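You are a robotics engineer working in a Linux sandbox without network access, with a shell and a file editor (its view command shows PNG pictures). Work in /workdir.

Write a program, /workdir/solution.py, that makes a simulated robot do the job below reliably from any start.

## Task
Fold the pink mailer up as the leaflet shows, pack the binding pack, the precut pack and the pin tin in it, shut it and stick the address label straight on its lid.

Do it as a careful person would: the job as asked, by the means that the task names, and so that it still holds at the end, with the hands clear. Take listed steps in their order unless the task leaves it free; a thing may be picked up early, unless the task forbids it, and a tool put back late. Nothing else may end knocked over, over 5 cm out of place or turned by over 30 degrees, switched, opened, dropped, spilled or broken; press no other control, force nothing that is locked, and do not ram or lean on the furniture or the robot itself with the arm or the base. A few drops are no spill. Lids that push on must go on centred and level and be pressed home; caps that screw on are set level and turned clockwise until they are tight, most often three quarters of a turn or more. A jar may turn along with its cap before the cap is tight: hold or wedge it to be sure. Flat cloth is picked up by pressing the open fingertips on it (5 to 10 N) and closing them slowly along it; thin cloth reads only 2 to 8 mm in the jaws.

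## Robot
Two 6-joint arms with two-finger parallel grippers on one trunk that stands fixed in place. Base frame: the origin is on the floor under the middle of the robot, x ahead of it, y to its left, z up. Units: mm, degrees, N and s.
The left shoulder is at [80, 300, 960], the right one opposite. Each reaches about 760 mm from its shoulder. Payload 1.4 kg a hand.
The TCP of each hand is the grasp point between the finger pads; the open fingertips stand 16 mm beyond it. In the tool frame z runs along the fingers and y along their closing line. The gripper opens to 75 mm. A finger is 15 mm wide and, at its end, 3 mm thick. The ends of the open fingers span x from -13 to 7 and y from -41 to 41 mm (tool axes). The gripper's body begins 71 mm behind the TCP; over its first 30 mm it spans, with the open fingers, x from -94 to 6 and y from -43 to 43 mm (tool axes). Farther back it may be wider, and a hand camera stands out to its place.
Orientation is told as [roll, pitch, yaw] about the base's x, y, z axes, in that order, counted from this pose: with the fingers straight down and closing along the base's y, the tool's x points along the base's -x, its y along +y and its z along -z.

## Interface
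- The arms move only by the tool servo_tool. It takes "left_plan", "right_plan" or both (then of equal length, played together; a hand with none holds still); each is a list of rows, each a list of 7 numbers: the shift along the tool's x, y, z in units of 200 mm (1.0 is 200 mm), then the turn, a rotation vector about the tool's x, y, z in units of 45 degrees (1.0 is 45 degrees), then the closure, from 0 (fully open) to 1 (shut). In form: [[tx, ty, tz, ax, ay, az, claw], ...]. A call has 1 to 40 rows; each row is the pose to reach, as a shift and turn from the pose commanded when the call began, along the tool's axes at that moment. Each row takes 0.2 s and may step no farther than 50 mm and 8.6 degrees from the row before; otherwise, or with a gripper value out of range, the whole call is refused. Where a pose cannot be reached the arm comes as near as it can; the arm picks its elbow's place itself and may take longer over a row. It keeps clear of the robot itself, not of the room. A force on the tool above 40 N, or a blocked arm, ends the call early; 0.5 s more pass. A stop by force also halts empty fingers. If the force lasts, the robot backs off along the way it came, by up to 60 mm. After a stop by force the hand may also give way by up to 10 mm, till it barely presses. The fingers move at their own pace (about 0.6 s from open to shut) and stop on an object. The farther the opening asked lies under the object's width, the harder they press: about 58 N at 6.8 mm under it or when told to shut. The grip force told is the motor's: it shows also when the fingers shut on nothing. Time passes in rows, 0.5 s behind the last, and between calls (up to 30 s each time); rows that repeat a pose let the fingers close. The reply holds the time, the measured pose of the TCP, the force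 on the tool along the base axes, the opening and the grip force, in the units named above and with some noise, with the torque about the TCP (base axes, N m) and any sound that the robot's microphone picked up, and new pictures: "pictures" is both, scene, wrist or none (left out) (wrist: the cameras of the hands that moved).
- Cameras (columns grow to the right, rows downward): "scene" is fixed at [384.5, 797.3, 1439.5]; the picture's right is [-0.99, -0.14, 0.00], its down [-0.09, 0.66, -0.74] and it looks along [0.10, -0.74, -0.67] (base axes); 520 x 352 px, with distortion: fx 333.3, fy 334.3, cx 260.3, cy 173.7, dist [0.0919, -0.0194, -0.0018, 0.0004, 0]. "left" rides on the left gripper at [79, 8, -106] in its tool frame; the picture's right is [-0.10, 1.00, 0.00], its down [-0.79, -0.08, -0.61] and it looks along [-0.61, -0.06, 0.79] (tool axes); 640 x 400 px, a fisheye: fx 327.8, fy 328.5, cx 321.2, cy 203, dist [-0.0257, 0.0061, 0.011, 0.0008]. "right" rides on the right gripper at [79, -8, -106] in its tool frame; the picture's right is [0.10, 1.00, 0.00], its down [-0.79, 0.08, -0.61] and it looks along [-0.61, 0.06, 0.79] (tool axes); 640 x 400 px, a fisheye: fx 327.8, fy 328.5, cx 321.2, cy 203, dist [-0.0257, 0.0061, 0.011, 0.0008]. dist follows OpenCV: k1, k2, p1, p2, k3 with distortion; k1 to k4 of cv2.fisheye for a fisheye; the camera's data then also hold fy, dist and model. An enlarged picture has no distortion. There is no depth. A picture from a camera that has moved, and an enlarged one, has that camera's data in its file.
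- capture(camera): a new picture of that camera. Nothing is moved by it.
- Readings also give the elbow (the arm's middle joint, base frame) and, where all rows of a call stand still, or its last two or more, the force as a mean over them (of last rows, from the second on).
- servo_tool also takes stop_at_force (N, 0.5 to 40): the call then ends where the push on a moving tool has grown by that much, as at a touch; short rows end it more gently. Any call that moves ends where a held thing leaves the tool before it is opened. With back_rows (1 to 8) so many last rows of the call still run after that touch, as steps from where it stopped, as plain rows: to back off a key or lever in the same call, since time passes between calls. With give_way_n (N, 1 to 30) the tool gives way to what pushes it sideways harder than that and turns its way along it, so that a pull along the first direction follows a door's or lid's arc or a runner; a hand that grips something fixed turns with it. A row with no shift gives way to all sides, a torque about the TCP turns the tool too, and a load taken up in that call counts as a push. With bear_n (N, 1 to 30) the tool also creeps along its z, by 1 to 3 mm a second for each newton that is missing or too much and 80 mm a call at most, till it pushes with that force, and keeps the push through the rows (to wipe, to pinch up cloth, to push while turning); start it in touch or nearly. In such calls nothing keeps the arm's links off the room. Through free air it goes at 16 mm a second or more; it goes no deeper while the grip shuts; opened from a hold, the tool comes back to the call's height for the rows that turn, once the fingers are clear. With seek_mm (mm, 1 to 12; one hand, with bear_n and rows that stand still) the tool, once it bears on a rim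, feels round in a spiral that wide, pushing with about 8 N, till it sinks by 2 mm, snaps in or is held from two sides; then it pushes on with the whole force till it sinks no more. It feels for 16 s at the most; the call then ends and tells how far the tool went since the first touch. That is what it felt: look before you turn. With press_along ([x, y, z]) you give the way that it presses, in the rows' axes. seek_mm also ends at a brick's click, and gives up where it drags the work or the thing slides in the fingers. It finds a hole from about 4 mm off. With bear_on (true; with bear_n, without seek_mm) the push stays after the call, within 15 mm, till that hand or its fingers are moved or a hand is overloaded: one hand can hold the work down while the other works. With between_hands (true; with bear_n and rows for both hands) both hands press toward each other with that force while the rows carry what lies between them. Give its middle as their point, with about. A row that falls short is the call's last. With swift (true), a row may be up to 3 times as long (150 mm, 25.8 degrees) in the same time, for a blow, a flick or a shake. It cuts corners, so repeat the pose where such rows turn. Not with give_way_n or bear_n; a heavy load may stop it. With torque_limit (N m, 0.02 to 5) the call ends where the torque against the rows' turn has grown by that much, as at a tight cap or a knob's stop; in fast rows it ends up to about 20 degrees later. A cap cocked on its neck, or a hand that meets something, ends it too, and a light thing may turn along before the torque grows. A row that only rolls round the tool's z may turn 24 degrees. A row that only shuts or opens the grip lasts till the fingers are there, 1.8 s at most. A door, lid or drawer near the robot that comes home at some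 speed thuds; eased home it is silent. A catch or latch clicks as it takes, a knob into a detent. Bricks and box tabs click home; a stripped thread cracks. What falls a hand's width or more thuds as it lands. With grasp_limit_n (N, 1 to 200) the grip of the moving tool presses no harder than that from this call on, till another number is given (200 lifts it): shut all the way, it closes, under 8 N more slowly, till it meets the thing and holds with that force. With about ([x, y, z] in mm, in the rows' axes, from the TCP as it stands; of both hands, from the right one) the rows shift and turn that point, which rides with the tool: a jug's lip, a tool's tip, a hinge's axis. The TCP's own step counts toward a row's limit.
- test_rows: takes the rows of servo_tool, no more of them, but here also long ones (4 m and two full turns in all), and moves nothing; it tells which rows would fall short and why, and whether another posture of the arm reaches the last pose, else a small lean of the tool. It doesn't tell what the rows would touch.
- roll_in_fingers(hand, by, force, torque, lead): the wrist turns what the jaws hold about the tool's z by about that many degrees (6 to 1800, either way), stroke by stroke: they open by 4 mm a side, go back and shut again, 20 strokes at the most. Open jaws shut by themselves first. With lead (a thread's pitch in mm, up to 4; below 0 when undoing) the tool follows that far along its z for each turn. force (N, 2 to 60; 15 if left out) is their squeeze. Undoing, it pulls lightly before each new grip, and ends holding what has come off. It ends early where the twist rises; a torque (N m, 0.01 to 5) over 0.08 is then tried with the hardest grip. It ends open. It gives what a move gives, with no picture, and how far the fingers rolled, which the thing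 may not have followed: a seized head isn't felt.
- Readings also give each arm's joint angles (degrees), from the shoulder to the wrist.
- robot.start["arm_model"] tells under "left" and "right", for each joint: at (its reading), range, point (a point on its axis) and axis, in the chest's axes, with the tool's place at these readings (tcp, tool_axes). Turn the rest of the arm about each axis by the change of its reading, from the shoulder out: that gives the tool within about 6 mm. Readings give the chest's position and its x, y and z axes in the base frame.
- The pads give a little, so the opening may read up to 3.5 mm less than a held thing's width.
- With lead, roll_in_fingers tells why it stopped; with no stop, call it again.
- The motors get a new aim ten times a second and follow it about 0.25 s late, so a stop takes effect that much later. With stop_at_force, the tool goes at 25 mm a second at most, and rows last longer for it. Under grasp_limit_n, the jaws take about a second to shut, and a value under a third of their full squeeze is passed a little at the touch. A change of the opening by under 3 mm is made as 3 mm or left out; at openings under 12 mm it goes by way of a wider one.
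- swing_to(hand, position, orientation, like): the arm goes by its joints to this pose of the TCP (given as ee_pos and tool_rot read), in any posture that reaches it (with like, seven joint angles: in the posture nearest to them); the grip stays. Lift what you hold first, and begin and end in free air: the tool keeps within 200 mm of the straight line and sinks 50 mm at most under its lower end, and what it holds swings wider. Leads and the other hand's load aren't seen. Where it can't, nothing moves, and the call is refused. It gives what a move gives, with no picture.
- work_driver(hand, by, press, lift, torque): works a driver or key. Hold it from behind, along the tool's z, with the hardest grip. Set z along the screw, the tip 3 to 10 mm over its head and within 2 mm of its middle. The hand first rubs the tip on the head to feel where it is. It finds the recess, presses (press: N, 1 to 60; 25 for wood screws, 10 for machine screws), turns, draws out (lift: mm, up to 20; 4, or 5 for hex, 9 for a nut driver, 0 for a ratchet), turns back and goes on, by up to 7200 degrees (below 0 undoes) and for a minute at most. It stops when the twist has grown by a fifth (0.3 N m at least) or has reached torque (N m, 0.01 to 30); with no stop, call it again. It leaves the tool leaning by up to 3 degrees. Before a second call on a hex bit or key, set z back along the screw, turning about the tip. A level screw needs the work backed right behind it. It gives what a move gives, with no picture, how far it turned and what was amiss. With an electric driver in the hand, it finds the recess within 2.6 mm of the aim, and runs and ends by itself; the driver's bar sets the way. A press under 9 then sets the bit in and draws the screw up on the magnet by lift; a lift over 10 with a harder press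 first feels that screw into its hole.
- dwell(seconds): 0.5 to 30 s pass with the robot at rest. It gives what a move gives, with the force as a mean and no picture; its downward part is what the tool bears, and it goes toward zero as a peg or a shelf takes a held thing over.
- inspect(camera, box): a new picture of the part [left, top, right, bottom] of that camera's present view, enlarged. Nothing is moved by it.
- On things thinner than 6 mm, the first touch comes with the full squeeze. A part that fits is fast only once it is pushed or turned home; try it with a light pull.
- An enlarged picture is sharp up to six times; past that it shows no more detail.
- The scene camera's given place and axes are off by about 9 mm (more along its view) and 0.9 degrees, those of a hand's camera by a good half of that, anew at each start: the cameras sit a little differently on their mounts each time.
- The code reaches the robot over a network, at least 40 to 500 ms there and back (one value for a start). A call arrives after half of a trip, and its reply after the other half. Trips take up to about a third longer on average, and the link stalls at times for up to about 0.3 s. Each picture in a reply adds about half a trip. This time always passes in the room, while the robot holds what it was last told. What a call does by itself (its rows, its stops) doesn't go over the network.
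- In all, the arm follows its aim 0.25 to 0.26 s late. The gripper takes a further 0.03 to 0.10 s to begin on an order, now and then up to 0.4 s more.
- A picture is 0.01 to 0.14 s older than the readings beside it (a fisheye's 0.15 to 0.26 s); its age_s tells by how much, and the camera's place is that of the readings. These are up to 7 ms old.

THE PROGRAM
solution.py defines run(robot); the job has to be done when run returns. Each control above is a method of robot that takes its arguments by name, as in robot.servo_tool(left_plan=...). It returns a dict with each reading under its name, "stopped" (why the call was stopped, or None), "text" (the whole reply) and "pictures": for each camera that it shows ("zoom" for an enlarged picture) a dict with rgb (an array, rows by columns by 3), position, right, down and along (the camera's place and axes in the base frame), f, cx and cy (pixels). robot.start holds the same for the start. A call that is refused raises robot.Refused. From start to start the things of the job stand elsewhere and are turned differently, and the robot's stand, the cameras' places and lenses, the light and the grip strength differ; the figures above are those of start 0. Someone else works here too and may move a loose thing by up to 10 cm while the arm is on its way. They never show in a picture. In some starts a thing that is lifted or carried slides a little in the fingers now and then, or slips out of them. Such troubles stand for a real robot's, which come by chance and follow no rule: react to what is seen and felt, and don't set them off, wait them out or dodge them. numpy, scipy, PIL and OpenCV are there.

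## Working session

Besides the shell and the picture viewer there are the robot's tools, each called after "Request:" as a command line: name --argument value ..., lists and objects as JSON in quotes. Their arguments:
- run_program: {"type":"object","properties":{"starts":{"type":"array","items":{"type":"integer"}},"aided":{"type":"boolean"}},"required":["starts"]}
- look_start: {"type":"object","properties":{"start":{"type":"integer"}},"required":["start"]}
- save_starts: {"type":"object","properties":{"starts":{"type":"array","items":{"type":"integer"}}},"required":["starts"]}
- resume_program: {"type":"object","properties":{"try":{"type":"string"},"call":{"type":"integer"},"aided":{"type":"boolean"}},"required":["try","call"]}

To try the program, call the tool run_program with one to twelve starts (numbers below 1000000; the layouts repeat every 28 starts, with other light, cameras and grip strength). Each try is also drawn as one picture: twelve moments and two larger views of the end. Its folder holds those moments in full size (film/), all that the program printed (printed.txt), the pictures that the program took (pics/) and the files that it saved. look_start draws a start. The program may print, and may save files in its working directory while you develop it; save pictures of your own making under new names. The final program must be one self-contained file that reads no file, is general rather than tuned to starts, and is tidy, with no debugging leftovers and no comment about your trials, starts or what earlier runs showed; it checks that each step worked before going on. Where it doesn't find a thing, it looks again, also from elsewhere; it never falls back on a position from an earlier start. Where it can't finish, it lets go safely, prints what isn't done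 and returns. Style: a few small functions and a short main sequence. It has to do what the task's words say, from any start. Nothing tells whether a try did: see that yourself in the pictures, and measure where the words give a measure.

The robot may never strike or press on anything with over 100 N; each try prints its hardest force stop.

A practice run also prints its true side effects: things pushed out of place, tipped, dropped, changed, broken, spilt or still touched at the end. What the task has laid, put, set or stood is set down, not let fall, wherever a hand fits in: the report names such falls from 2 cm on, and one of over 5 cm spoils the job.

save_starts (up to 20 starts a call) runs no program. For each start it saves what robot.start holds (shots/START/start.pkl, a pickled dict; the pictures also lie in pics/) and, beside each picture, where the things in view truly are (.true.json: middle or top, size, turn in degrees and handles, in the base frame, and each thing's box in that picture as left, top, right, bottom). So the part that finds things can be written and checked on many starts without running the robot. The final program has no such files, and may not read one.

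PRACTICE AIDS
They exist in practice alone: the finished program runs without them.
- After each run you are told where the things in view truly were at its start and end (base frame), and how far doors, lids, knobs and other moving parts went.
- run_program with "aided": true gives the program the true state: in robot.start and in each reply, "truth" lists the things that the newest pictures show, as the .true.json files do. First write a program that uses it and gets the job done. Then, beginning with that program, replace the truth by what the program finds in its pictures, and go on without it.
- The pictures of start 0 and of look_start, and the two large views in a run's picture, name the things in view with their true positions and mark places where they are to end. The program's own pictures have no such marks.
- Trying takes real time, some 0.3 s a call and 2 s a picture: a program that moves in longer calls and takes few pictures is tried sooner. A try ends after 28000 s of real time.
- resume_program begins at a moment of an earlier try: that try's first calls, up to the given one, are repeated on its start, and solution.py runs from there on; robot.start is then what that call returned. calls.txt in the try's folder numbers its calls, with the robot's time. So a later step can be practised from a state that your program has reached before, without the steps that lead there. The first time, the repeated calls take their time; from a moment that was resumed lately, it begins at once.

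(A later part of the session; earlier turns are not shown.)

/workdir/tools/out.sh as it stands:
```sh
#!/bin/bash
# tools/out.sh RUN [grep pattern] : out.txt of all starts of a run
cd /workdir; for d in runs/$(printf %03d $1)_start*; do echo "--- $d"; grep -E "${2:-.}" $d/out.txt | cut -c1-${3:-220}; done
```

Request:
run_program --starts '[0,9,11,27,21,7,29,42,44,47,30,53]' --aided true

```text
start 0: the program ran to its end; ended at 2123 s after 972 calls; force stops 0; side effects: none; picture: runs/072_start0/film.png
truly, at the start (base frame, mm): pink mailer middle [422.0, 185.0, 741.0], turned -55.0 degrees; binding pack middle [431.0, -166.0, 748.0], turned -86.0 degrees; pink mailer inside top [426.0, 188.0, 742.0], turned -55.0 degrees; precut pack middle [394.0, 427.0, 748.0], turned -115.0 degrees; pin tin middle [560.0, 399.0, 750.0], turned 129.0 degrees; address label middle [585.0, -149.0, 815.0], turned -86.0 degrees; pink mailer left wall top middle [333.0, 315.0, 741.0], turned to -0.0 degrees (shut 90.0, open 0.0); pink mailer left outer wall middle [352.0, 288.0, 741.0], turned to 0.0 degrees (shut 90.0, open 0.0); pink mailer left inner wall middle [314.0, 342.0, 741.0], turned to -0.0 degrees (shut 90.0, open 0.0); pink mailer left front ear middle [284.0, 232.0, 741.0], turned to -0.0 degrees (shut 90.0, open 0.0); pink mailer right front ear middle [416.0, 39.0, 741.0], turned to -0.0 degrees (shut 90.0, open 0.0); pink mailer left back ear middle [428.0, 332.0, 741.0], turned to 0.0 degrees (shut 90.0, open 0.0); pink mailer front wall middle [349.0, 135.0, 741.0], turned to 0.0 degrees (shut 90.0, open 0.0); pink mailer back wall middle [496.0, 236.0, 741.0], turned to -0.0 degrees (shut 90.0, open 0.0); pink mailer left lid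 wing middle [508.0, 376.0, 741.0], turned to -0.0 degrees (shut 90.0, open 0.0); pink mailer right outer wall middle [493.0, 83.0, 741.0], turned to -0.0 degrees (shut 90.0, open 0.0)
truly, at the end (base frame, mm): pink mailer middle [439.0, -72.0, 741.0], turned -79.0 degrees; address label middle [441.0, -74.0, 802.0], turned -79.0 degrees; cone pin middle [460.0, -525.0, 784.0], turned -90.0 degrees
truly, parts that move: pink mailer left wall top turns from 90 (shut) to 0 (open) degrees: -0 at the start, -15.9 to 102.1 on the way, 89 at the end; pink mailer left outer wall turns from 90 (shut) to 0 (open) degrees: 0 at the start, -8.7 to 90.4 on the way, 89.6 at the end; pink mailer left inner wall turns from 90 (shut) to 0 (open) degrees: -0 at the start, -19.7 to 100.7 on the way, 90.3 at the end; pink mailer left front ear turns from 90 (shut) to 0 (open) degrees: -0 at the start, -2.3 to 146.6 on the way, 89.5 at the end; pink mailer right front ear turns from 90 (shut) to 0 (open) degrees: -0 at the start, -0.6 to 149.9 on the way, 89.5 at the end; pink mailer left back ear turns from 90 (shut) to 0 (open) degrees: 0 at the start, -75.3 to 143.7 on the way, 89.5 at the end; pink mailer front wall turns from 90 (shut) to 0 (open) degrees: 0 at the start, 0 to 137.2 on the way, 89.4 at the end; pink mailer back wall turns from 90 (shut) to 0 (open) degrees: -0 at the start, -2.6 to 129.1 on the way, 91 at the end

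start 9: the program ran to its end; ended at 2191 s after 1037 calls; force stops 0; side effects: none; picture: runs/072_start9/film.png
truly, at the start (base frame, mm): pink mailer middle [302.0, 57.0, 741.0], turned -106.0 degrees; binding pack middle [380.0, -232.0, 748.0], turned -132.0 degrees; pink mailer inside top [306.0, 56.0, 742.0], turned -106.0 degrees; precut pack middle [236.0, 280.0, 748.0], turned 64.0 degrees; pin tin middle [336.0, 408.0, 748.0], turned -98.0 degrees; address label middle [502.0, -260.0, 815.0], turned -116.0 degrees; pink mailer right back ear middle [353.0, -80.0, 741.0], turned to 0.0 degrees (shut 90.0, open 0.0); pink mailer right outer wall middle [266.0, -62.0, 741.0], turned to -0.0 degrees (shut 90.0, open 0.0); pink mailer right wall top middle [257.0, -94.0, 741.0], turned to 0.0 degrees (shut 90.0, open 0.0); pink mailer right inner wall middle [248.0, -126.0, 741.0], turned to 0.0 degrees (shut 90.0, open 0.0); pink mailer right lid wing middle [443.0, -98.0, 741.0], turned to 0.0 degrees (shut 90.0, open 0.0); pink mailer back wall middle [388.0, 32.0, 741.0], turned to -0.0 degrees (shut 90.0, open 0.0); pink mailer right front ear middle [184.0, -30.0, 741.0], turned to -0.0 degrees (shut 90.0, open 0.0); pink mailer lid middle [472.0, 7.0, 741.0], turned to -0.0 degrees (shut 90.0, open 0.0); pink mailer left outer wall middle [337.0, 176.0, 741.0], turned to -0.0 degrees (shut 90.0, open 0.0); pink mailer left front ear middle [250.0, 194.0, 741.0], turned to -0.0 degrees (shut 90.0, open 0.0)
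truly, at the end (base frame, mm): pink mailer middle [443.0, -67.0, 741.0], turned -79.0 degrees; address label middle [441.0, -70.0, 802.0], turned -79.0 degrees; cone pin middle [360.0, -525.0, 784.0], turned -90.0 degrees; cone pin middle [405.0, -525.0, 784.0], turned -90.0 degrees; cone pin middle [450.0, -525.0, 784.0], turned -90.0 degrees; thread guide middle [435.0, -428.0, 753.0], turned -180.0 degrees
truly, parts that move: pink mailer right back ear turns from 90 (shut) to 0 (open) degrees: 0 at the start, -75.8 to 142.4 on the way, 89.5 at the end; pink mailer right outer wall turns from 90 (shut) to 0 (open) degrees: -0 at the start, -0 to 90.4 on the way, 89.6 at the end; pink mailer right wall top turns from 90 (shut) to 0 (open) degrees: 0 at the start, 0 to 104.2 on the way, 87.8 at the end; pink mailer right inner wall turns from 90 (shut) to 0 (open) degrees: 0 at the start, 0 to 108.3 on the way, 91.6 at the end; pink mailer right lid wing turns from 90 (shut) to 0 (open) degrees: 0 at the start, 0 to 149.3 on the way, 89.1 at the end; pink mailer back wall turns from 90 (shut) to 0 (open) degrees: -0 at the start, -1.8 to 125.7 on the way, 91.1 at the end; pink mailer right front ear turns from 90 (shut) to 0 (open) degrees: -0 at the start, -0.3 to 145.3 on the way, 89.5 at the end; pink mailer lid turns from 90 (shut) to 0 (open) degrees: -0 at the start, -82.7 to 91 on the way, 91 at the end

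start 11: the program ran to its end; ended at 1976 s after 1030 calls; force stops 0; side effects: none; picture: runs/072_start11/film.png
truly, at the start (base frame, mm): pink mailer middle [426.0, 197.0, 741.0], turned -119.0 degrees; binding pack middle [483.0, -181.0, 748.0], turned -104.0 degrees; pink mailer inside top [430.0, 195.0, 742.0], turned -119.0 degrees; precut pack middle [360.0, 398.0, 748.0], turned 22.0 degrees; pin tin middle [560.0, 390.0, 749.0], turned -129.0 degrees; address label middle [600.0, -227.0, 815.0], turned -83.0 degrees; pink mailer right inner wall middle [335.0, 29.0, 741.0], turned to 0.0 degrees (shut 90.0, open 0.0); pink mailer right wall top middle [351.0, 58.0, 741.0], turned to 0.0 degrees (shut 90.0, open 0.0); pink mailer right outer wall middle [367.0, 87.0, 741.0], turned to -0.0 degrees (shut 90.0, open 0.0); pink mailer right front ear middle [293.0, 136.0, 741.0], turned to -0.0 degrees (shut 90.0, open 0.0); pink mailer right back ear middle [447.0, 52.0, 741.0], turned to 0.0 degrees (shut 90.0, open 0.0); pink mailer front wall middle [348.0, 239.0, 741.0], turned to -0.0 degrees (shut 90.0, open 0.0); pink mailer left front ear middle [405.0, 341.0, 741.0], turned to -0.0 degrees (shut 90.0, open 0.0); pink mailer right lid wing middle [532.0, 15.0, 741.0], turned to 0.0 degrees (shut 90.0, open 0.0); pink mailer left outer wall middle [486.0, 306.0, 741.0], turned to -0.0 degrees (shut 90.0, open 0.0); pink mailer back wall middle [505.0, 153.0, 741.0], turned to -0.0 degrees (shut 90.0, open 0.0)
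truly, at the end (base frame, mm): pink mailer middle [447.0, -46.0, 741.0], turned -80.0 degrees; address label middle [448.0, -48.0, 802.0], turned -79.0 degrees; cone pin middle [460.0, -525.0, 784.0], turned -90.0 degrees
truly, parts that move: pink mailer right inner wall turns from 90 (shut) to 0 (open) degrees: 0 at the start, 0 to 107.7 on the way, 91.6 at the end; pink mailer right wall top turns from 90 (shut) to 0 (open) degrees: 0 at the start, -0.1 to 104.1 on the way, 87.8 at the end; pink mailer right outer wall turns from 90 (shut) to 0 (open) degrees: -0 at the start, -0 to 90.4 on the way, 89.6 at the end; pink mailer right front ear turns from 90 (shut) to 0 (open) degrees: -0 at the start, -0.1 to 142.8 on the way, 89.5 at the end; pink mailer right back ear turns from 90 (shut) to 0 (open) degrees: 0 at the start, -73.3 to 142.3 on the way, 89.5 at the end; pink mailer front wall turns from 90 (shut) to 0 (open) degrees: -0 at the start, -0 to 133.2 on the way, 89.3 at the end; pink mailer left front ear turns from 90 (shut) to 0 (open) degrees: -0 at the start, -1.4 to 147.8 on the way, 89.7 at the end; pink mailer right lid wing turns from 90 (shut) to 0 (open) degrees: 0 at the start, 0 to 147.3 on the way, 89 at the end

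start 27: the program ran to its end; ended at 1704 s after 910 calls; force stops 0; side effects: none; picture: runs/072_start27/film.png
truly, at the start (base frame, mm): pink mailer middle [421.0, -76.0, 741.0], turned -65.0 degrees; binding pack middle [416.0, -397.0, 748.0], turned 78.0 degrees; pink mailer inside top [425.0, -74.0, 742.0], turned -65.0 degrees; precut pack middle [631.0, 191.0, 748.0], turned -82.0 degrees; pin tin middle [471.0, 300.0, 748.0], turned 11.0 degrees; address label middle [595.0, -379.0, 815.0], turned -84.0 degrees; cone pin middle [460.0, -625.0, 784.0], turned -90.0 degrees; cone pin middle [505.0, -625.0, 784.0], turned -90.0 degrees; thread guide middle [535.0, -528.0, 753.0], turned -180.0 degrees; cone pin middle [550.0, -625.0, 784.0], turned -90.0 degrees; pink mailer right front ear middle [392.0, -219.0, 741.0], turned to -0.0 degrees (shut 90.0, open 0.0); square mast middle [600.0, -625.0, 834.0], turned -90.0 degrees; pink mailer right inner wall middle [503.0, -248.0, 741.0], turned to 0.0 degrees (shut 90.0, open 0.0); pink mailer left inner wall middle [339.0, 97.0, 741.0], turned to 0.0 degrees (shut 90.0, open 0.0); pink mailer right wall top middle [489.0, -218.0, 741.0], turned to 0.0 degrees (shut 90.0, open 0.0)
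truly, at the end (base frame, mm): pink mailer middle [436.0, -21.0, 741.0], turned -75.0 degrees; address label middle [436.0, -22.0, 802.0], turned -74.0 degrees; cone pin middle [460.0, -625.0, 784.0], turned -90.0 degrees
truly, parts that move: pink mailer right front ear turns from 90 (shut) to 0 (open) degrees: -0 at the start, -1.5 to 146.8 on the way, 89.5 at the end; pink mailer right inner wall turns from 90 (shut) to 0 (open) degrees: 0 at the start, 0 to 106.7 on the way, 92.2 at the end; pink mailer left inner wall turns from 90 (shut) to 0 (open) degrees: 0 at the start, -9.8 to 106.5 on the way, 90.7 at the end; pink mailer right wall top turns from 90 (shut) to 0 (open) degrees: 0 at the start, 0 to 104 on the way, 87.2 at the end; pink mailer left outer wall turns from 90 (shut) to 0 (open) degrees: -0 at the start, -6.8 to 90.4 on the way, 89.6 at the end; pink mailer left wall top turns from 90 (shut) to 0 (open) degrees: 0 at the start, -9.6 to 103.6 on the way, 88.8 at the end; pink mailer left back ear turns from 90 (shut) to 0 (open) degrees: 0 at the start, -78.8 to 139.7 on the way, 89.5 at the end; pink mailer left front ear turns from 90 (shut) to 0 (open) degrees: -0 at the start, -2.3 to 149.1 on the way, 89.5 at the end

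start 21: the program ran to its end; ended at 1908 s after 961 calls; force stops 0; side effects: none; picture: runs/072_start21/film.png
truly, at the start (base frame, mm): pink mailer middle [380.0, 23.0, 741.0], turned -72.0 degrees; binding pack middle [491.0, -290.0, 748.0], turned 175.0 degrees; pink mailer inside top [384.0, 24.0, 742.0], turned -72.0 degrees; precut pack middle [364.0, 417.0, 748.0], turned -139.0 degrees; pin tin middle [412.0, 329.0, 748.0], turned 108.0 degrees; address label middle [601.0, -290.0, 815.0], turned -66.0 degrees; pink mailer right front ear middle [333.0, -115.0, 741.0], turned to -0.0 degrees (shut 90.0, open 0.0); pink mailer front wall middle [296.0, -4.0, 741.0], turned to 0.0 degrees (shut 90.0, open 0.0); pink mailer right outer wall middle [419.0, -95.0, 741.0], turned to -0.0 degrees (shut 90.0, open 0.0); pink mailer right wall top middle [429.0, -127.0, 741.0], turned to 0.0 degrees (shut 90.0, open 0.0); pink mailer right inner wall middle [439.0, -158.0, 741.0], turned to 0.0 degrees (shut 90.0, open 0.0); pink mailer left wall top middle [332.0, 173.0, 741.0], turned to 0.0 degrees (shut 90.0, open 0.0); pink mailer left outer wall middle [342.0, 142.0, 741.0], turned to -0.0 degrees (shut 90.0, open 0.0); pink mailer left inner wall middle [322.0, 205.0, 741.0], turned to 0.0 degrees (shut 90.0, open 0.0); pink mailer left front ear middle [261.0, 107.0, 741.0], turned to -0.0 degrees (shut 90.0, open 0.0); pink mailer right back ear middle [500.0, -61.0, 741.0], turned to 0.0 degrees (shut 90.0, open 0.0)
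truly, at the end (base frame, mm): address label middle [428.0, -71.0, 802.0], turned -77.0 degrees; cone pin middle [410.0, -575.0, 784.0], turned -90.0 degrees
truly, parts that move: pink mailer right front ear turns from 90 (shut) to 0 (open) degrees: -0 at the start, -1.5 to 148.4 on the way, 89.5 at the end; pink mailer front wall turns from 90 (shut) to 0 (open) degrees: 0 at the start, 0 to 138 on the way, 89.3 at the end; pink mailer right outer wall turns from 90 (shut) to 0 (open) degrees: -0 at the start, -0 to 90.4 on the way, 89.6 at the end; pink mailer right wall top turns from 90 (shut) to 0 (open) degrees: 0 at the start, 0 to 104.1 on the way, 87.3 at the end; pink mailer right inner wall turns from 90 (shut) to 0 (open) degrees: 0 at the start, 0 to 106.9 on the way, 92.1 at the end; pink mailer left wall top turns from 90 (shut) to 0 (open) degrees: 0 at the start, -10 to 102 on the way, 88.4 at the end; pink mailer left outer wall turns from 90 (shut) to 0 (open) degrees: -0 at the start, -6.8 to 90.4 on the way, 89.6 at the end; pink mailer left inner wall turns from 90 (shut) to 0 (open) degrees: 0 at the start, -10.3 to 108.1 on the way, 90.9 at the end

start 7: the program ran to its end; ended at 2065 s after 950 calls; force stops 0; side effects: none; picture: runs/072_start7/film.png
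truly, at the start (base frame, mm): pink mailer middle [409.0, 27.0, 741.0], turned -96.0 degrees; binding pack middle [378.0, -269.0, 748.0], turned -110.0 degrees; pink mailer inside top [413.0, 27.0, 742.0], turned -96.0 degrees; precut pack middle [617.0, 316.0, 748.0], turned -100.0 degrees; pin tin middle [555.0, 191.0, 748.0], turned 94.0 degrees; address label middle [594.0, -274.0, 815.0], turned -126.0 degrees; pink mailer right front ear middle [310.0, -80.0, 741.0], turned to -0.0 degrees (shut 90.0, open 0.0); pink mailer right wall top middle [393.0, -130.0, 741.0], turned to 0.0 degrees (shut 90.0, open 0.0); pink mailer right inner wall middle [390.0, -162.0, 741.0], turned to 0.0 degrees (shut 90.0, open 0.0); pink mailer right outer wall middle [397.0, -96.0, 741.0], turned to -0.0 degrees (shut 90.0, open 0.0); pink mailer front wall middle [320.0, 36.0, 741.0], turned to 0.0 degrees (shut 90.0, open 0.0); pink mailer right back ear middle [485.0, -97.0, 741.0], turned to 0.0 degrees (shut 90.0, open 0.0); pink mailer back wall middle [498.0, 19.0, 741.0], turned to -0.0 degrees (shut 90.0, open 0.0); pink mailer right lid wing middle [577.0, -98.0, 741.0], turned to 0.0 degrees (shut 90.0, open 0.0); pink mailer left front ear middle [333.0, 152.0, 741.0], turned to -0.0 degrees (shut 90.0, open 0.0); pink mailer left outer wall middle [421.0, 151.0, 741.0], turned to -0.0 degrees (shut 90.0, open 0.0)
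truly, at the end (base frame, mm): pink mailer middle [444.0, -72.0, 741.0], turned -79.0 degrees; address label middle [443.0, -77.0, 802.0], turned -78.0 degrees; cone pin middle [410.0, -575.0, 784.0], turned -90.0 degrees; cone pin middle [455.0, -575.0, 784.0], turned -90.0 degrees
truly, parts that move: pink mailer right front ear turns from 90 (shut) to 0 (open) degrees: -0 at the start, -1.3 to 147.6 on the way, 89.5 at the end; pink mailer right wall top turns from 90 (shut) to 0 (open) degrees: 0 at the start, 0 to 103.4 on the way, 87.6 at the end; pink mailer right inner wall turns from 90 (shut) to 0 (open) degrees: 0 at the start, 0 to 105.5 on the way, 91.7 at the end; pink mailer right outer wall turns from 90 (shut) to 0 (open) degrees: -0 at the start, -0 to 90.4 on the way, 89.6 at the end; pink mailer front wall turns from 90 (shut) to 0 (open) degrees: 0 at the start, 0 to 137.7 on the way, 89.2 at the end; pink mailer right back ear turns from 90 (shut) to 0 (open) degrees: 0 at the start, -78.6 to 144.3 on the way, 89.5 at the end; pink mailer back wall turns from 90 (shut) to 0 (open) degrees: -0 at the start, -1.5 to 129.8 on the way, 91.2 at the end; pink mailer right lid wing turns from 90 (shut) to 0 (open) degrees: 0 at the start, 0 to 152.6 on the way, 91.1 at the end

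start 29: the program ran to its end; ended at 2038 s after 978 calls; force stops 0; side effects: none; picture: runs/072_start29/film.png
truly, at the start (base frame, mm): pink mailer middle [480.0, 1.0, 741.0], turned 49.0 degrees; binding pack middle [279.0, -338.0, 748.0], turned 44.0 degrees; pink mailer inside top [477.0, 3.0, 742.0], turned 49.0 degrees; precut pack middle [478.0, 221.0, 748.0], turned -22.0 degrees; pin tin middle [502.0, 303.0, 748.0], turned -93.0 degrees; address label middle [484.0, -406.0, 815.0], turned -124.0 degrees; pink mailer lid middle [345.0, 116.0, 741.0], turned to 0.0 degrees (shut 90.0, open 0.0); pink mailer tuck flap middle [281.0, 172.0, 741.0], turned to -0.0 degrees (shut 90.0, open 0.0); pink mailer left inner wall middle [356.0, -144.0, 741.0], turned to 0.0 degrees (shut 90.0, open 0.0); pink mailer left wall top middle [378.0, -119.0, 741.0], turned to 0.0 degrees (shut 90.0, open 0.0); pink mailer left lid wing middle [274.0, 35.0, 741.0], turned to 0.0 degrees (shut 90.0, open 0.0); pink mailer left outer wall middle [399.0, -94.0, 741.0], turned to -0.0 degrees (shut 90.0, open 0.0); pink mailer right lid wing middle [415.0, 200.0, 741.0], turned to 0.0 degrees (shut 90.0, open 0.0); pink mailer back wall middle [412.0, 59.0, 741.0], turned to -0.0 degrees (shut 90.0, open 0.0); pink mailer left front ear middle [471.0, -145.0, 741.0], turned to -0.0 degrees (shut 90.0, open 0.0); pink mailer left back ear middle [338.0, -31.0, 741.0], turned to 0.0 degrees (shut 90.0, open 0.0)
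truly, at the end (base frame, mm): pink mailer middle [436.0, -25.0, 741.0], turned -80.0 degrees; address label middle [437.0, -27.0, 802.0], turned -79.0 degrees; cone pin middle [360.0, -675.0, 784.0], turned -90.0 degrees; cone pin middle [405.0, -675.0, 784.0], turned -90.0 degrees; thread guide middle [435.0, -578.0, 753.0], turned -180.0 degrees
truly, parts that move: pink mailer lid turns from 90 (shut) to 0 (open) degrees: 0 at the start, -84.2 to 91 on the way, 91 at the end; pink mailer tuck flap turns from 90 (shut) to 0 (open) degrees: -0 at the start, -0.4 to 134.2 on the way, 88.6 at the end; pink mailer left inner wall turns from 90 (shut) to 0 (open) degrees: 0 at the start, -12.6 to 107.4 on the way, 89.9 at the end; pink mailer left wall top turns from 90 (shut) to 0 (open) degrees: 0 at the start, -12.3 to 103.7 on the way, 89.4 at the end; pink mailer left lid wing turns from 90 (shut) to 0 (open) degrees: 0 at the start, -0.2 to 153.3 on the way, 91.6 at the end; pink mailer left outer wall turns from 90 (shut) to 0 (open) degrees: -0 at the start, -8.1 to 90.4 on the way, 89.6 at the end; pink mailer right lid wing turns from 90 (shut) to 0 (open) degrees: 0 at the start, 0 to 152 on the way, 90.9 at the end; pink mailer back wall turns from 90 (shut) to 0 (open) degrees: -0 at the start, -1.7 to 129.5 on the way, 91.1 at the end

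start 42: the program ran to its end; ended at 1434 s after 760 calls; force stops 0; side effects: none; picture: runs/072_start42/film.png
truly, at the start (base frame, mm): pink mailer middle [495.0, 171.0, 741.0], turned -156.0 degrees; binding pack middle [400.0, -237.0, 748.0], turned 116.0 degrees; pink mailer inside top [496.0, 167.0, 742.0], turned -156.0 degrees; precut pack middle [354.0, 319.0, 748.0], turned -120.0 degrees; pin tin middle [478.0, 367.0, 748.0], turned -148.0 degrees; address label middle [523.0, -287.0, 815.0], turned -94.0 degrees; pink mailer front wall middle [459.0, 252.0, 741.0], turned to 0.0 degrees (shut 90.0, open 0.0); pink mailer right front ear middle [352.0, 204.0, 741.0], turned to -0.0 degrees (shut 90.0, open 0.0); pink mailer right outer wall middle [381.0, 121.0, 741.0], turned to -0.0 degrees (shut 90.0, open 0.0); pink mailer left front ear middle [567.0, 298.0, 741.0], turned to -0.0 degrees (shut 90.0, open 0.0); pink mailer right wall top middle [350.0, 108.0, 741.0], turned to 0.0 degrees (shut 90.0, open 0.0); pink mailer right inner wall middle [320.0, 94.0, 741.0], turned to 0.0 degrees (shut 90.0, open 0.0); pink mailer right back ear middle [423.0, 43.0, 741.0], turned to 0.0 degrees (shut 90.0, open 0.0); pink mailer left outer wall middle [609.0, 221.0, 741.0], turned to -0.0 degrees (shut 90.0, open 0.0); pink mailer right lid wing middle [467.0, -37.0, 741.0], turned to 0.0 degrees (shut 90.0, open 0.0); pink mailer back wall middle [531.0, 89.0, 741.0], turned to -0.0 degrees (shut 90.0, open 0.0)
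truly, at the end (base frame, mm): pink mailer middle [452.0, 94.0, 741.0], turned -108.0 degrees; binding pack middle [324.0, -348.0, 748.0], turned 148.0 degrees; precut pack middle [350.0, 494.0, 748.0], turned 28.0 degrees; pin tin middle [491.0, 489.0, 748.0], turned -65.0 degrees; address label middle [523.0, -287.0, 815.0], turned -94.0 degrees; cone pin middle [410.0, -575.0, 784.0], turned -90.0 degrees
truly, parts that move: pink mailer front wall turns from 90 (shut) to 0 (open) degrees: 0 at the start, 0 to 138.5 on the way, 91.2 at the end; pink mailer right front ear turns from 90 (shut) to 0 (open) degrees: -0 at the start, -1.2 to 147.7 on the way, 88.6 at the end; pink mailer right outer wall turns from 90 (shut) to 0 (open) degrees: -0 at the start, -0 to 90.4 on the way, 51.5 at the end; pink mailer left front ear turns from 90 (shut) to 0 (open) degrees: -0 at the start, -2.3 to 148.3 on the way, 89.5 at the end; pink mailer right wall top turns from 90 (shut) to 0 (open) degrees: 0 at the start, 0 to 104.1 on the way, 46.2 at the end; pink mailer right inner wall turns from 90 (shut) to 0 (open) degrees: 0 at the start, 0 to 101.8 on the way, 54.5 at the end; pink mailer right back ear turns from 90 (shut) to 0 (open) degrees: 0 at the start, -80.9 to 140.7 on the way, 88.5 at the end; pink mailer left outer wall turns from 90 (shut) to 0 (open) degrees: -0 at the start, -7.6 to 90.4 on the way, 89.6 at the end

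start 44: the program ran to its end; ended at 1826 s after 982 calls; force stops 0; side effects: none; picture: runs/072_start44/film.png
truly, at the start (base frame, mm): pink mailer middle [490.0, 19.0, 741.0], turned 142.0 degrees; binding pack middle [330.0, -350.0, 748.0], turned 116.0 degrees; pink mailer inside top [488.0, 16.0, 742.0], turned 142.0 degrees; precut pack middle [334.0, 248.0, 748.0], turned -123.0 degrees; pin tin middle [481.0, 239.0, 748.0], turned 22.0 degrees; address label middle [592.0, -363.0, 815.0], turned -122.0 degrees; pink mailer right inner wall middle [341.0, 137.0, 741.0], turned to 0.0 degrees (shut 90.0, open 0.0); pink mailer right wall top middle [367.0, 117.0, 741.0], turned to 0.0 degrees (shut 90.0, open 0.0); pink mailer tuck flap middle [327.0, -188.0, 741.0], turned to -0.0 degrees (shut 90.0, open 0.0); pink mailer right outer wall middle [393.0, 96.0, 741.0], turned to -0.0 degrees (shut 90.0, open 0.0); pink mailer lid middle [380.0, -121.0, 741.0], turned to 0.0 degrees (shut 90.0, open 0.0); pink mailer right back ear middle [344.0, 22.0, 741.0], turned to 0.0 degrees (shut 90.0, open 0.0); pink mailer right lid wing middle [294.0, -55.0, 741.0], turned to 0.0 degrees (shut 90.0, open 0.0); pink mailer right front ear middle [453.0, 160.0, 741.0], turned to -0.0 degrees (shut 90.0, open 0.0); pink mailer back wall middle [435.0, -52.0, 741.0], turned to -0.0 degrees (shut 90.0, open 0.0); pink mailer left lid wing middle [464.0, -189.0, 741.0], turned to 0.0 degrees (shut 90.0, open 0.0)
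truly, at the end (base frame, mm): pink mailer middle [436.0, -38.0, 741.0], turned -77.0 degrees; address label middle [434.0, -41.0, 802.0], turned -76.0 degrees; cone pin middle [410.0, -675.0, 784.0], turned -90.0 degrees
truly, parts that move: pink mailer right inner wall turns from 90 (shut) to 0 (open) degrees: 0 at the start, 0 to 107.1 on the way, 91.5 at the end; pink mailer right wall top turns from 90 (shut) to 0 (open) degrees: 0 at the start, 0 to 104.1 on the way, 87.9 at the end; pink mailer tuck flap turns from 90 (shut) to 0 (open) degrees: -0 at the start, -0.4 to 122.3 on the way, 88.5 at the end; pink mailer right outer wall turns from 90 (shut) to 0 (open) degrees: -0 at the start, -0 to 90.4 on the way, 89.6 at the end; pink mailer lid turns from 90 (shut) to 0 (open) degrees: 0 at the start, -84 to 91.1 on the way, 91 at the end; pink mailer right back ear turns from 90 (shut) to 0 (open) degrees: 0 at the start, -79.2 to 142.2 on the way, 89.5 at the end; pink mailer right lid wing turns from 90 (shut) to 0 (open) degrees: 0 at the start, 0 to 155.2 on the way, 93 at the end; pink mailer right front ear turns from 90 (shut) to 0 (open) degrees: -0 at the start, -1.3 to 148 on the way, 89.5 at the end

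start 47: the program ran to its end; ended at 2300 s after 1201 calls; force stops 0; side effects: swap label is still touched; picture: runs/072_start47/film.png
truly, at the start (base frame, mm): pink mailer middle [411.0, 90.0, 741.0], turned -89.0 degrees; binding pack middle [485.0, -310.0, 748.0], turned 176.0 degrees; pink mailer inside top [415.0, 90.0, 742.0], turned -89.0 degrees; precut pack middle [427.0, 412.0, 748.0], turned -58.0 degrees; pin tin middle [625.0, 305.0, 748.0], turned 48.0 degrees; address label middle [595.0, -123.0, 815.0], turned -109.0 degrees; pink mailer left front ear middle [321.0, 205.0, 741.0], turned to -0.0 degrees (shut 90.0, open 0.0); pink mailer right front ear middle [324.0, -28.0, 741.0], turned to -0.0 degrees (shut 90.0, open 0.0); pink mailer left wall top middle [409.0, 248.0, 741.0], turned to 0.0 degrees (shut 90.0, open 0.0); pink mailer left outer wall middle [409.0, 214.0, 741.0], turned to -0.0 degrees (shut 90.0, open 0.0); pink mailer right wall top middle [413.0, -68.0, 741.0], turned to 0.0 degrees (shut 90.0, open 0.0); pink mailer right inner wall middle [413.0, -101.0, 741.0], turned to 0.0 degrees (shut 90.0, open 0.0); pink mailer left inner wall middle [408.0, 280.0, 741.0], turned to 0.0 degrees (shut 90.0, open 0.0); pink mailer right outer wall middle [412.0, -35.0, 741.0], turned to -0.0 degrees (shut 90.0, open 0.0); pink mailer front wall middle [321.0, 89.0, 741.0], turned to 0.0 degrees (shut 90.0, open 0.0); pink mailer left back ear middle [497.0, 208.0, 741.0], turned to 0.0 degrees (shut 90.0, open 0.0)
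truly, at the end (base frame, mm): address label middle [85.0, -546.0, 927.0], turned 91.0 degrees
truly, parts that move: pink mailer left front ear turns from 90 (shut) to 0 (open) degrees: -0 at the start, -0.6 to 148.7 on the way, 89.5 at the end; pink mailer right front ear turns from 90 (shut) to 0 (open) degrees: -0 at the start, -0.4 to 146.4 on the way, 89.5 at the end; pink mailer left wall top turns from 90 (shut) to 0 (open) degrees: 0 at the start, -13.9 to 103.6 on the way, 88.6 at the end; pink mailer left outer wall turns from 90 (shut) to 0 (open) degrees: -0 at the start, -8.2 to 90.4 on the way, 89.6 at the end; pink mailer right wall top turns from 90 (shut) to 0 (open) degrees: 0 at the start, 0 to 104.2 on the way, 88 at the end; pink mailer right inner wall turns from 90 (shut) to 0 (open) degrees: 0 at the start, 0 to 108.2 on the way, 91.5 at the end; pink mailer left inner wall turns from 90 (shut) to 0 (open) degrees: 0 at the start, -14.2 to 107.7 on the way, 90.9 at the end; pink mailer right outer wall turns from 90 (shut) to 0 (open) degrees: -0 at the start, -0 to 90.4 on the way, 89.6 at the end

start 30: the program ran to its end; ended at 1972 s after 977 calls; force stops 0; side effects: none; picture: runs/072_start30/film.png
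truly, at the start (base frame, mm): pink mailer middle [444.0, 93.0, 741.0], turned -124.0 degrees; binding pack middle [422.0, -274.0, 748.0], turned 105.0 degrees; pink mailer inside top [448.0, 91.0, 742.0], turned -124.0 degrees; precut pack middle [611.0, 369.0, 748.0], turned -4.0 degrees; pin tin middle [495.0, 356.0, 748.0], turned 121.0 degrees; address label middle [644.0, -234.0, 815.0], turned -81.0 degrees; pink mailer front wall middle [371.0, 144.0, 741.0], turned to 0.0 degrees (shut 90.0, open 0.0); pink mailer right inner wall middle [337.0, -64.0, 741.0], turned to 0.0 degrees (shut 90.0, open 0.0); pink mailer right wall top middle [355.0, -37.0, 741.0], turned to 0.0 degrees (shut 90.0, open 0.0); pink mailer right front ear middle [306.0, 46.0, 741.0], turned to -0.0 degrees (shut 90.0, open 0.0); pink mailer left front ear middle [438.0, 239.0, 741.0], turned to -0.0 degrees (shut 90.0, open 0.0); pink mailer right outer wall middle [374.0, -10.0, 741.0], turned to -0.0 degrees (shut 90.0, open 0.0); pink mailer left outer wall middle [515.0, 196.0, 741.0], turned to -0.0 degrees (shut 90.0, open 0.0); pink mailer right back ear middle [451.0, -53.0, 741.0], turned to 0.0 degrees (shut 90.0, open 0.0); pink mailer left wall top middle [533.0, 223.0, 741.0], turned to 0.0 degrees (shut 90.0, open 0.0); pink mailer back wall middle [518.0, 43.0, 741.0], turned to -0.0 degrees (shut 90.0, open 0.0)
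truly, at the end (base frame, mm): pink mailer middle [432.0, -60.0, 741.0], turned -77.0 degrees; address label middle [429.0, -64.0, 802.0], turned -77.0 degrees
truly, parts that move: pink mailer front wall turns from 90 (shut) to 0 (open) degrees: 0 at the start, 0 to 136.9 on the way, 89.4 at the end; pink mailer right inner wall turns from 90 (shut) to 0 (open) degrees: 0 at the start, 0 to 105.4 on the way, 91.7 at the end; pink mailer right wall top turns from 90 (shut) to 0 (open) degrees: 0 at the start, 0 to 104.1 on the way, 87.6 at the end; pink mailer right front ear turns from 90 (shut) to 0 (open) degrees: -0 at the start, -0.1 to 146.5 on the way, 89.5 at the end; pink mailer left front ear turns from 90 (shut) to 0 (open) degrees: -0 at the start, -0.5 to 146.6 on the way, 89.8 at the end; pink mailer right outer wall turns from 90 (shut) to 0 (open) degrees: -0 at the start, -0 to 90.4 on the way, 89.6 at the end; pink mailer left outer wall turns from 90 (shut) to 0 (open) degrees: -0 at the start, -8.1 to 90.4 on the way, 89.6 at the end; pink mailer right back ear turns from 90 (shut) to 0 (open) degrees: 0 at the start, -79.9 to 143 on the way, 89.5 at the end

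start 53: the program ran to its end; ended at 1813 s after 959 calls; force stops 0; side effects: none; picture: runs/072_start53/film.png
truly, at the start (base frame, mm): pink mailer middle [512.0, 158.0, 741.0], turned 133.0 degrees; binding pack middle [526.0, -164.0, 748.0], turned -35.0 degrees; pink mailer inside top [509.0, 155.0, 742.0], turned 133.0 degrees; precut pack middle [539.0, 403.0, 748.0], turned -169.0 degrees; pin tin middle [719.0, 289.0, 748.0], turned 127.0 degrees; address label middle [703.0, -185.0, 815.0], turned -96.0 degrees; cone pin middle [510.0, -525.0, 784.0], turned -90.0 degrees; cone pin middle [555.0, -525.0, 784.0], turned -90.0 degrees; pink mailer right inner wall middle [382.0, 298.0, 741.0], turned to -0.0 degrees (shut 90.0, open 0.0); thread guide middle [585.0, -428.0, 753.0], turned -180.0 degrees; cone pin middle [600.0, -525.0, 784.0], turned -90.0 degrees; pink mailer right wall top middle [405.0, 274.0, 741.0], turned to -0.0 degrees (shut 90.0, open 0.0); square mast middle [650.0, -525.0, 834.0], turned -90.0 degrees; pink mailer right outer wall middle [427.0, 249.0, 741.0], turned to -0.0 degrees (shut 90.0, open 0.0); pink mailer right front ear middle [497.0, 303.0, 741.0], turned to -0.0 degrees (shut 90.0, open 0.0); pink mailer right back ear middle [368.0, 184.0, 741.0], turned to 0.0 degrees (shut 90.0, open 0.0)
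truly, at the end (base frame, mm): pink mailer middle [448.0, -57.0, 741.0], turned -78.0 degrees; address label middle [442.0, -59.0, 802.0], turned -78.0 degrees
truly, parts that move: pink mailer right inner wall turns from 90 (shut) to 0 (open) degrees: -0 at the start, -0 to 106.6 on the way, 91.8 at the end; pink mailer right wall top turns from 90 (shut) to 0 (open) degrees: -0 at the start, -0 to 104.1 on the way, 87.6 at the end; pink mailer right outer wall turns from 90 (shut) to 0 (open) degrees: -0 at the start, -0 to 90.4 on the way, 89.6 at the end; pink mailer right front ear turns from 90 (shut) to 0 (open) degrees: -0 at the start, -0.4 to 146 on the way, 89.5 at the end; pink mailer right back ear turns from 90 (shut) to 0 (open) degrees: 0 at the start, -80.4 to 143.1 on the way, 89.5 at the end; pink mailer right lid wing turns from 90 (shut) to 0 (open) degrees: 0 at the start, 0 to 151.9 on the way, 90.9 at the end; pink mailer back wall turns from 90 (shut) to 0 (open) degrees: -0 at the start, -2.9 to 121.2 on the way, 90.9 at the end; pink mailer lid turns from 90 (shut) to 0 (open) degrees: -0 at the start, -84.4 to 91.2 on the way, 91.1 at the end
```

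```bash
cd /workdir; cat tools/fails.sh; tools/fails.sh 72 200
```

```text
#!/bin/bash
# tools/fails.sh RUN : last finished step before each trouble
cd /workdir; tools/out.sh $1 '==|!!!|\*\*\*|END' ${2:-170} | grep -v "click" | sed -e 's/ done: call//' -e 's/hand out of reach, approached as far as the arm can/OOR/' | awk '/^== [0-9]/{last=$0; next} {if(last)print last; last=""; print} END{if(last)print last}'
--- runs/072_start0
== 5 raise the front wall 353 t=774 cpu=26 mem=214
   [432] *** {'the right forearm leant on something, up to 4 N': ''}
== 19 check lid and label 965 t=2112 cpu=45 mem=214
[972] peek END true [439 -72 741 -79   0] off [-12.9  -7.8  -1.3] lw=91 lid=91(87) tuck=88 rw=90
--- runs/072_start11
== 19 check lid and label 1023 t=1967 cpu=50 mem=214
[1030] peek END true [447 -46 741 -80   0] off [-9.5  0.1  0.2] rw=89 lid=91(85) lw=92 tuck=89
--- runs/072_start21
== 19 check lid and label 954 t=1899 cpu=55 mem=214
[961] peek END true [428 -71 741 -78   0] off [ 2.5 15.1  2.4] lw=93 lid=91 tuck=89 rw=91
--- runs/072_start27
== 19 check lid and label 903 t=1695 cpu=45 mem=214
[910] peek END true [436 -21 741 -75   0] off [ -0.3 -14.5  -2.3] lw=91 lid=91 tuck=89 rw=91
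--- runs/072_start29
== 19 check lid and label 971 t=2027 cpu=55 mem=214
[978] peek END true [436 -25 741 -80   0] off [-3.9 -1.   0.3] lid=91 tuck=89 lw=92 rw=91
--- runs/072_start30
== 19 check lid and label 970 t=1962 cpu=55 mem=213
[977] peek END true [432 -60 741 -77   0] off [-2.1  3.  -0.1] rw=89 lid=91(86) lw=93 tuck=88
--- runs/072_start42
== 5 raise the front wall 379 t=718 cpu=27 mem=214
   [416] !!! the left hand missed the lid ['fold_back:1799', 'take_lid:1786']
== 7 build the left wall 583 t=1088 cpu=33 mem=214
   [683] !!! the right outer crease stands at 51 degrees ['build_side:1922', 'fold_side:1898', 'check:1669']
   [715] !!! the right wall did not roll over ['build_side:1922', 'fold_side:1894']
   [750] !!! the right wall did not roll over ['build_side:1922', 'fold_side:1894']
== FAILED in build the right wall at call 760: Failed('build_side failed 3 times') ['attempt:2262']
--- runs/072_start44
== 9 pack the binding pack 636 t=1185 cpu=34 mem=213
   [647] !!! the pin tin is not between the fingers ['stow:1977', 'pick:1453']
== 19 check lid and label 975 t=1818 cpu=45 mem=213
[982] peek END true [436 -38 741 -77   0] off [-3.5 -1.7 -0.3] tuck=88 lid=91 rw=93 lw=92
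--- runs/072_start47
== 10 pack the pin tin 720 t=1342 cpu=38 mem=215
   [730] !!! the precut pack is not between the fingers ['stow:1977', 'pick:1453']
== 16 shut the lid 966 t=1821 cpu=55 mem=215
   [997] *** {'left OOR': 'row 32 (row 32: the arm would meet the other arm; short by 28.0 mm and 5.0 degrees)'}
   [997] !!! the left hand fell short of its way ['stick_label:2191', 'travel:458', 'move:418', 'move:519', 'play:544']
   [1078] *** {'left OOR': 'row 31 (row 31: the arm would meet the other arm; short by 21.0 mm and 4.0 degrees)'}
   [1078] !!! the left hand fell short of its way ['stick_label:2191', 'travel:458', 'move:418', 'move:519', 'play:544']
   [1191] *** {'right OOR': "row 17 (row 17: the arm would meet the robot's body; short by 6.0 mm and 8.0 degrees)"}
   [1191] !!! the right hand fell short of its way ['stick_label:2190', 'take_label:2148', 'find_label:2136', 'travel:458', 'move:418', 'move:519', 'play:544']
   [1196] *** {'right OOR': "row 1 (row 1: the arm would meet the robot's body; short by 15.0 mm and 0.0 degrees)"}
== FAILED in stick the label on at call 1201: Failed('stick_label failed 3 times') ['attempt:2262']
--- runs/072_start53
== 19 check lid and label 952 t=1805 cpu=57 mem=214
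[959] peek END true [448 -57 741 -78   0] off [-4.2  5.8 -0.4] rw=91 lid=91 tuck=88 lw=90
--- runs/072_start7
== 19 check lid and label 941 t=2052 cpu=46 mem=223
[950] peek END true [444 -72 741 -79   0] off [-9.9  3.8  0.8] rw=91 lw=94 lid=91 tuck=89
--- runs/072_start9
== 19 check lid and label 1028 t=2178 cpu=60 mem=213
[1037] peek END true [443 -67 741 -79   0] off [-16.7   5.9   0.8] rw=89 lid=91(88) tuck=89 lw=94
```

```bash
cd /workdir && sed -n '/== 7 /,$p' runs/072_start42/out.txt | cut -c1-220; echo; sed -n '/== 7 /,/== 8 /p' runs/072_start30/out.txt | cut -c1-200; cat tools/pics.py tools/when.py
```

```text
== 7 build the left wall done: call 583 t=1088 cpu=33 mem=214
[588] look 322/0.85 true [459  42 741 -72   0] off [-0.2 10.8  0.8] rbe=-45 lid=-43
[603] look 154/0.85 true [ 450   75  741 -106    0] off [-2.3 11.1  2.1] rbe=-45 lid=-45
[618] peek push_ear true [ 450   75  741 -106    0] off [-2.3 11.1  2.1] rfe=148(45) rbe=-43 lid=-45
[623] look 314/0.84 true [ 450   75  741 -106    0] off [-2.3  9.5  2.1] rbe=-43 lid=-45
[641] peek push_ear true [ 450   76  741 -106    0] off [-2.3  8.5  2.1] rbe=140(45) lid=-45
[646] look 241/0.78 true [ 450   76  741 -106    0] off [-0.4  9.   2.1] rbe=83 lid=-45
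[653] peek fold_side true [ 452   77  742 -106    1] off [-2.4  8.   2.1] ro=19(0) rt=9(0) ri=8(0) rbe=83 lid=-45
[674] peek fold_side true [ 452   77  741 -106    0] off [-2.4  8.   2.1] ro=90(52) rt=103(45) ri=59(45) rbe=90(86) lid=-45
[683] look 221/0.93 true [ 452   76  741 -106    0] off [-0.8  9.9  1.9] ro=52 rt=60 ri=42 rbe=85 lid=-45
   [683] !!! the right outer crease stands at 51 degrees ['build_side:1922', 'fold_side:1898', 'check:1669']
[694] look 141/0.94 true [ 452   76  741 -106    0] off [-1.3  8.4  1.7] ro=52 rt=60 ri=42 rbe=85 lid=-46
[699] look 249/0.77 true [ 452   76  741 -106    0] off [-1.   9.1  1.8] ro=52 rt=60 ri=42(39) rbe=85 lid=-46
[706] look 120/0.97 true [ 451   73  741 -106    0] off [-2.5  8.   1.7] ro=52 rt=60 ri=42(38) rbe=85 lid=-46
[710] peek fold_side true [ 451   73  741 -106    0] off [-2.5  8.   1.7] ro=51 rt=60 ri=42(38) rbe=85 lid=-46
[715] peek fold_side true [ 456   82  741 -104    0] off [-7.5 -1.  -0.3] ro=78(52) rt=32(45) ri=79(45) rbe=140(86) lid=-46
   [715] !!! the right wall did not roll over ['build_side:1922', 'fold_side:1894']
[726] look 136/0.93 true [ 459   91  741 -106    0] off [-1.9  9.3  1.8] ro=52(55) rt=60(7) ri=44(92) lid=-46
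[731] look 234/0.80 true [ 459   91  741 -106    0] off [-0.9  9.3  1.5] ro=52(55) rt=60(3) ri=44(95) lid=-46
[741] look 114/0.94 true [ 451   77  741 -106    0] off [-1.9  7.5  1.8] ro=52(55) rt=60(2) ri=44(97) lid=-46
[745] peek fold_side true [ 451   77  741 -106    0] off [-1.9  7.5  1.8] ro=51(55) rt=60(2) ri=44(97) lid=-46
[750] peek fold_side true [ 453   82  741 -105    0] off [-3.9  2.5  0.8] rfe=118(89) ro=85(52) rt=17(45) ri=98(45) rbe=89(86) lid=-46
   [750] !!! the right wall did not roll over ['build_side:1922', 'fold_side:1894']
== FAILED in build the right wall at call 760: Failed('build_side failed 3 times') ['attempt:2262']

== 7 build the left wall done: call 525 t=1060 cpu=36 mem=213
[530] look 307/0.89 true [459  53 741 -71   0] off [-2.7  2.8 -0.2] rbe=-45 lid=-43
[543] look 131/0.95 true [ 427  -33  741 -107    0] off [-1.7  2.1  0.4] rbe=-45 lid=-44
[558] peek push_ear true [ 427  -33  741 -107    0] off [-1.7  2.1  0.4] rfe=146(45) rbe=-42 lid=-44
[563] look 306/0.85 true [ 427  -33  741 -107    0] off [-2.4  1.4  0.4] rbe=-42 lid=-44
[581] peek push_ear true [ 427  -33  741 -107    0] off [-2.4  1.4  0.4] rbe=142(45) lid=-44
[586] look 292/0.90 true [ 427  -33  741 -107    0] off [-1.4  2.9  0.4] rbe=85 lid=-44
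[593] peek fold_side true [ 425  -35  742 -108    1] off [0.6 4.9 1.4] ri=9(0) rt=10(0) ro=20(0) rbe=85 lid=-44
[614] peek fold_side true [ 425  -35  741 -108    0] off [0.6 4.9 1.4] ri=55(45) rt=104(45) ro=90(52) lid=-44
   [617] *** {'heard': 'click, click'}
[622] look 244/0.87 true [ 425  -35  741 -108    0] off [-1.8  2.6  1. ] lid=-44
== 8 build the right wall done: call 622 t=1261 cpu=38 mem=213
exec(open('/workdir/tools/off.py').read())
run,st=int(sys.argv[1]),int(sys.argv[2]); ns=list(map(int,sys.argv[3:]))
d=rdir(run,st); log=pickle.load(open(d+'/log.pkl','rb'))[0]
caps=[(e[0],e[2]['camera']) for e in log if e[1] in('capture','inspect')]
ims=[]
for n in ns:
    k,cam=min(caps,key=lambda c:abs(c[0]-n)); p=pic(d,k); im=p['rgb']
    if cam!='scene': im=im[::-1,::-1].copy()
    s=520/im.shape[1]; ims.append(tagged(cv2.resize(im,None,fx=s,fy=s),f'{k} {cam}'))
sheet(ims,3)
# when.py RUN START name : calls at which the truth of a thing changed
exec(open('/workdir/tools/off.py').read())
run,st,name=int(sys.argv[1]),int(sys.argv[2]),sys.argv[3]
last=None;ln=0
for n,tool,kw,r,aims in pickle.load(open(rdir(run,st)+'/log.pkl','rb'))[0]:
    for t in r.get('truth') or []:
        if t['name'].endswith(name):
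            k=np.r_[t['centre'],t.get('tilt',0),t.get('now',0)]
            if last is None or norm(k-last)>4: print(ln,'->',n,k); last=k
            ln=n
```

```bash
cd /workdir && sed -n '/== 16 /,$p' runs/072_start47/out.txt | cut -c1-220; grep -h "^\[.*\] \[" runs/072_start47/out.txt | head -3; grep "front'" runs/072_start47/out.txt runs/072_start42/out.txt
```

```text
== 16 shut the lid done: call 966 t=1821 cpu=55 mem=215
[980] look 243/0.74 true [408 -56 741 -82   0] off [12.7  3.   0.4] rw=89 lw=90 lid=91 tuck=89
[985] label [595.0, -123.0, 815.0] -109.0 tilt 0 in box [ 92.4 175.9  75. ] -27.0 off [12.7  5.7  0.2] 0.87 gap 74.4
[989] label [595.0, -123.0, 815.0] -109.0 tilt 0 in box [ 92.4 175.9  75. ] -27.0 off [11.3  6.7  0.2] 0.85 gap 74.4
   [997] *** {'left hand out of reach, approached as far as the arm can': 'row 32 (row 32: the arm would meet the other arm; short by 28.0 mm and 5.0 degrees)'}
   [997] !!! the left hand fell short of its way ['stick_label:2191', 'travel:458', 'move:418', 'move:519', 'play:544']
[1006] label [597.0, -126.0, 854.0] -109.0 tilt 38 in box [ 95.6 177.4 114. ] -27.0 gap 0.4
[1010] label [598.0, -126.0, 842.0] -109.0 tilt 37 in box [ 95.8 178.4 102. ] -27.0 gap 0.4
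[1014] label [599.0, -128.0, 838.0] -109.0 tilt 31 in box [ 97.9 179.1  98. ] -27.0 gap 0.4
[1018] label [597.0, -128.0, 834.0] -109.0 tilt 24 in box [ 97.6 177.1  94. ] -27.0 gap 0.4
[1022] label [595.0, -128.0, 830.0] -109.0 tilt 18 in box [ 97.3 175.2  90. ] -27.0 gap 0.4
[1026] label [595.0, -129.0, 827.0] -109.0 tilt 12 in box [ 98.3 175.   87. ] -27.0 gap 0.4
[1047] look 237/0.74 true [408 -56 741 -82   0] off [12.7  3.1  0.4] rw=89 lw=90 lid=91 tuck=89
[1061] look 218/0.73 true [408 -56 741 -82   0] off [13.2  3.   0.5] rw=89 lw=90 lid=91 tuck=89
[1066] label [593.0, -128.0, 815.0] -109.0 tilt 3 in box [ 97.  173.2  75. ] -27.0 off [12.7  6.3  0. ] 0.85 gap 75.2
[1070] label [593.0, -128.0, 815.0] -109.0 tilt 3 in box [ 97.  173.2  75. ] -27.0 off [12.  7.  0.] 0.81 gap 75.2
   [1078] *** {'left hand out of reach, approached as far as the arm can': 'row 31 (row 31: the arm would meet the other arm; short by 21.0 mm and 4.0 degrees)'}
   [1078] !!! the left hand fell short of its way ['stick_label:2191', 'travel:458', 'move:418', 'move:519', 'play:544']
[1087] label [597.0, -129.0, 854.0] -110.0 tilt 38 in box [ 98.6 177.  114. ] -28.0 gap 0.4
[1091] label [597.0, -129.0, 841.0] -110.0 tilt 36 in box [ 98.6 177.  101. ] -28.0 gap 0.4
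[1095] label [597.0, -132.0, 837.0] -110.0 tilt 29 in box [101.6 176.6  97. ] -28.0 gap 0.4
[1099] label [596.0, -132.0, 833.0] -110.0 tilt 23 in box [101.4 175.6  93. ] -28.0 gap 0.4
[1104] label [595.0, -131.0, 829.0] -110.0 tilt 17 in box [100.3 174.7  89. ] -28.0 gap 0.4
[1108] label [594.0, -132.0, 825.0] -110.0 tilt 6 in box [101.1 173.6  85. ] -28.0 gap 0.4
[1129] look 240/0.73 true [408 -56 741 -82   0] off [12.9  3.1  0.5] rw=89 lw=90 lid=91 tuck=89(86)
[1143] look 212/0.70 true [408 -56 741 -82   0] off [12.9  2.7  0.4] rw=89 lw=90 lid=91 tuck=89
[1148] label [485.0, -357.0, 853.0] -143.0 tilt 53 in box [308.8  34.4 113. ] -61.0 off [-20.3 -42.  -35.8] 0.28 gap 75.2
[1152] label [456.0, -321.0, 853.0] -172.0 tilt 53 in box [269.1  10.7 113. ] -90.0 off [ -20.7 -204.    -6.4] 0.56 gap 75.2
[1156] label [424.0, -444.0, 850.0] -171.0 tilt 53 in box [386.5 -38.2 110. ] -89.0 off [-39.  -11.3   2.6] 0.41 gap 75.2
[1166] label [417.0, 11.0, 852.0] -65.0 tilt 53 in box [-65.1  18.2 112. ] 17.0 off [  1.7 -69.7  10. ] 0.41 gap 75.2
[1170] label [332.0, -108.0, 850.0] -50.0 tilt 53 in box [ 40.9 -82.5 110. ] 32.0 off [94.3  4.   0.6] 0.34 gap 75.2
[1175] label [363.0, -144.0, 892.0] 132.0 tilt 87 in box [ 80.9 -56.8 152. ] -146.0 off [  36.7   68.7 -177. ] 0.36 gap 75.2
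[1186] label [371.0, -25.0, 853.0] -67.0 tilt 53 in box [-35.8 -32.3 113. ] 15.0 off [  7.3 -64.    2. ] 0.24 gap 75.2
[1190] label [289.0, -124.0, 852.0] -62.0 tilt 53 in box [  50.8 -127.3  112. ] 20.0 off [ 15.7 -61.7   7.8] 0.37 gap 75.2
   [1191] *** {'right hand out of reach, approached as far as the arm can': "row 17 (row 17: the arm would meet the robot's body; short by 6.0 mm and 8.0 degrees)"}
   [1191] !!! the right hand fell short of its way ['stick_label:2190', 'take_label:2148', 'find_label:2136', 'travel:458', 'move:418', 'move:519', 'play:544']
   [1196] *** {'right hand out of reach, approached as far as the arm can': "row 1 (row 1: the arm would meet the robot's body; short by 15.0 mm and 0.0 degrees)"}
== FAILED in stick the label on at call 1201: Failed('stick_label failed 3 times') ['attempt:2262']
runs/072_start47/out.txt:[312.  -0.] 472 [('front', [498, 88, 10], 0.9), ('regrip', [410, 114, -42], 0.8), ('back', [421, 130, -49], 1.2), ('left', [420, 38, -75], 1.2), ('right', [438, -34, -104], 1.3), ('packing', [411, -40, -77], 1.1), ('shutting', [427, -52, -77], 1.3)]
runs/072_start42/out.txt:[255.  -0.] 426 [('front', [442, 86, 13], 1.2), ('regrip', [408, 32, -50], 1.2), ('back', [399, 24, -62], 1.3), ('left', [450, 50, -72], 2.0), ('right', [450, 86, -104], 1.8), ('packing', [409, -54, -82], 0.9), ('shutting', [429, -40, -77], 1.2)]
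```

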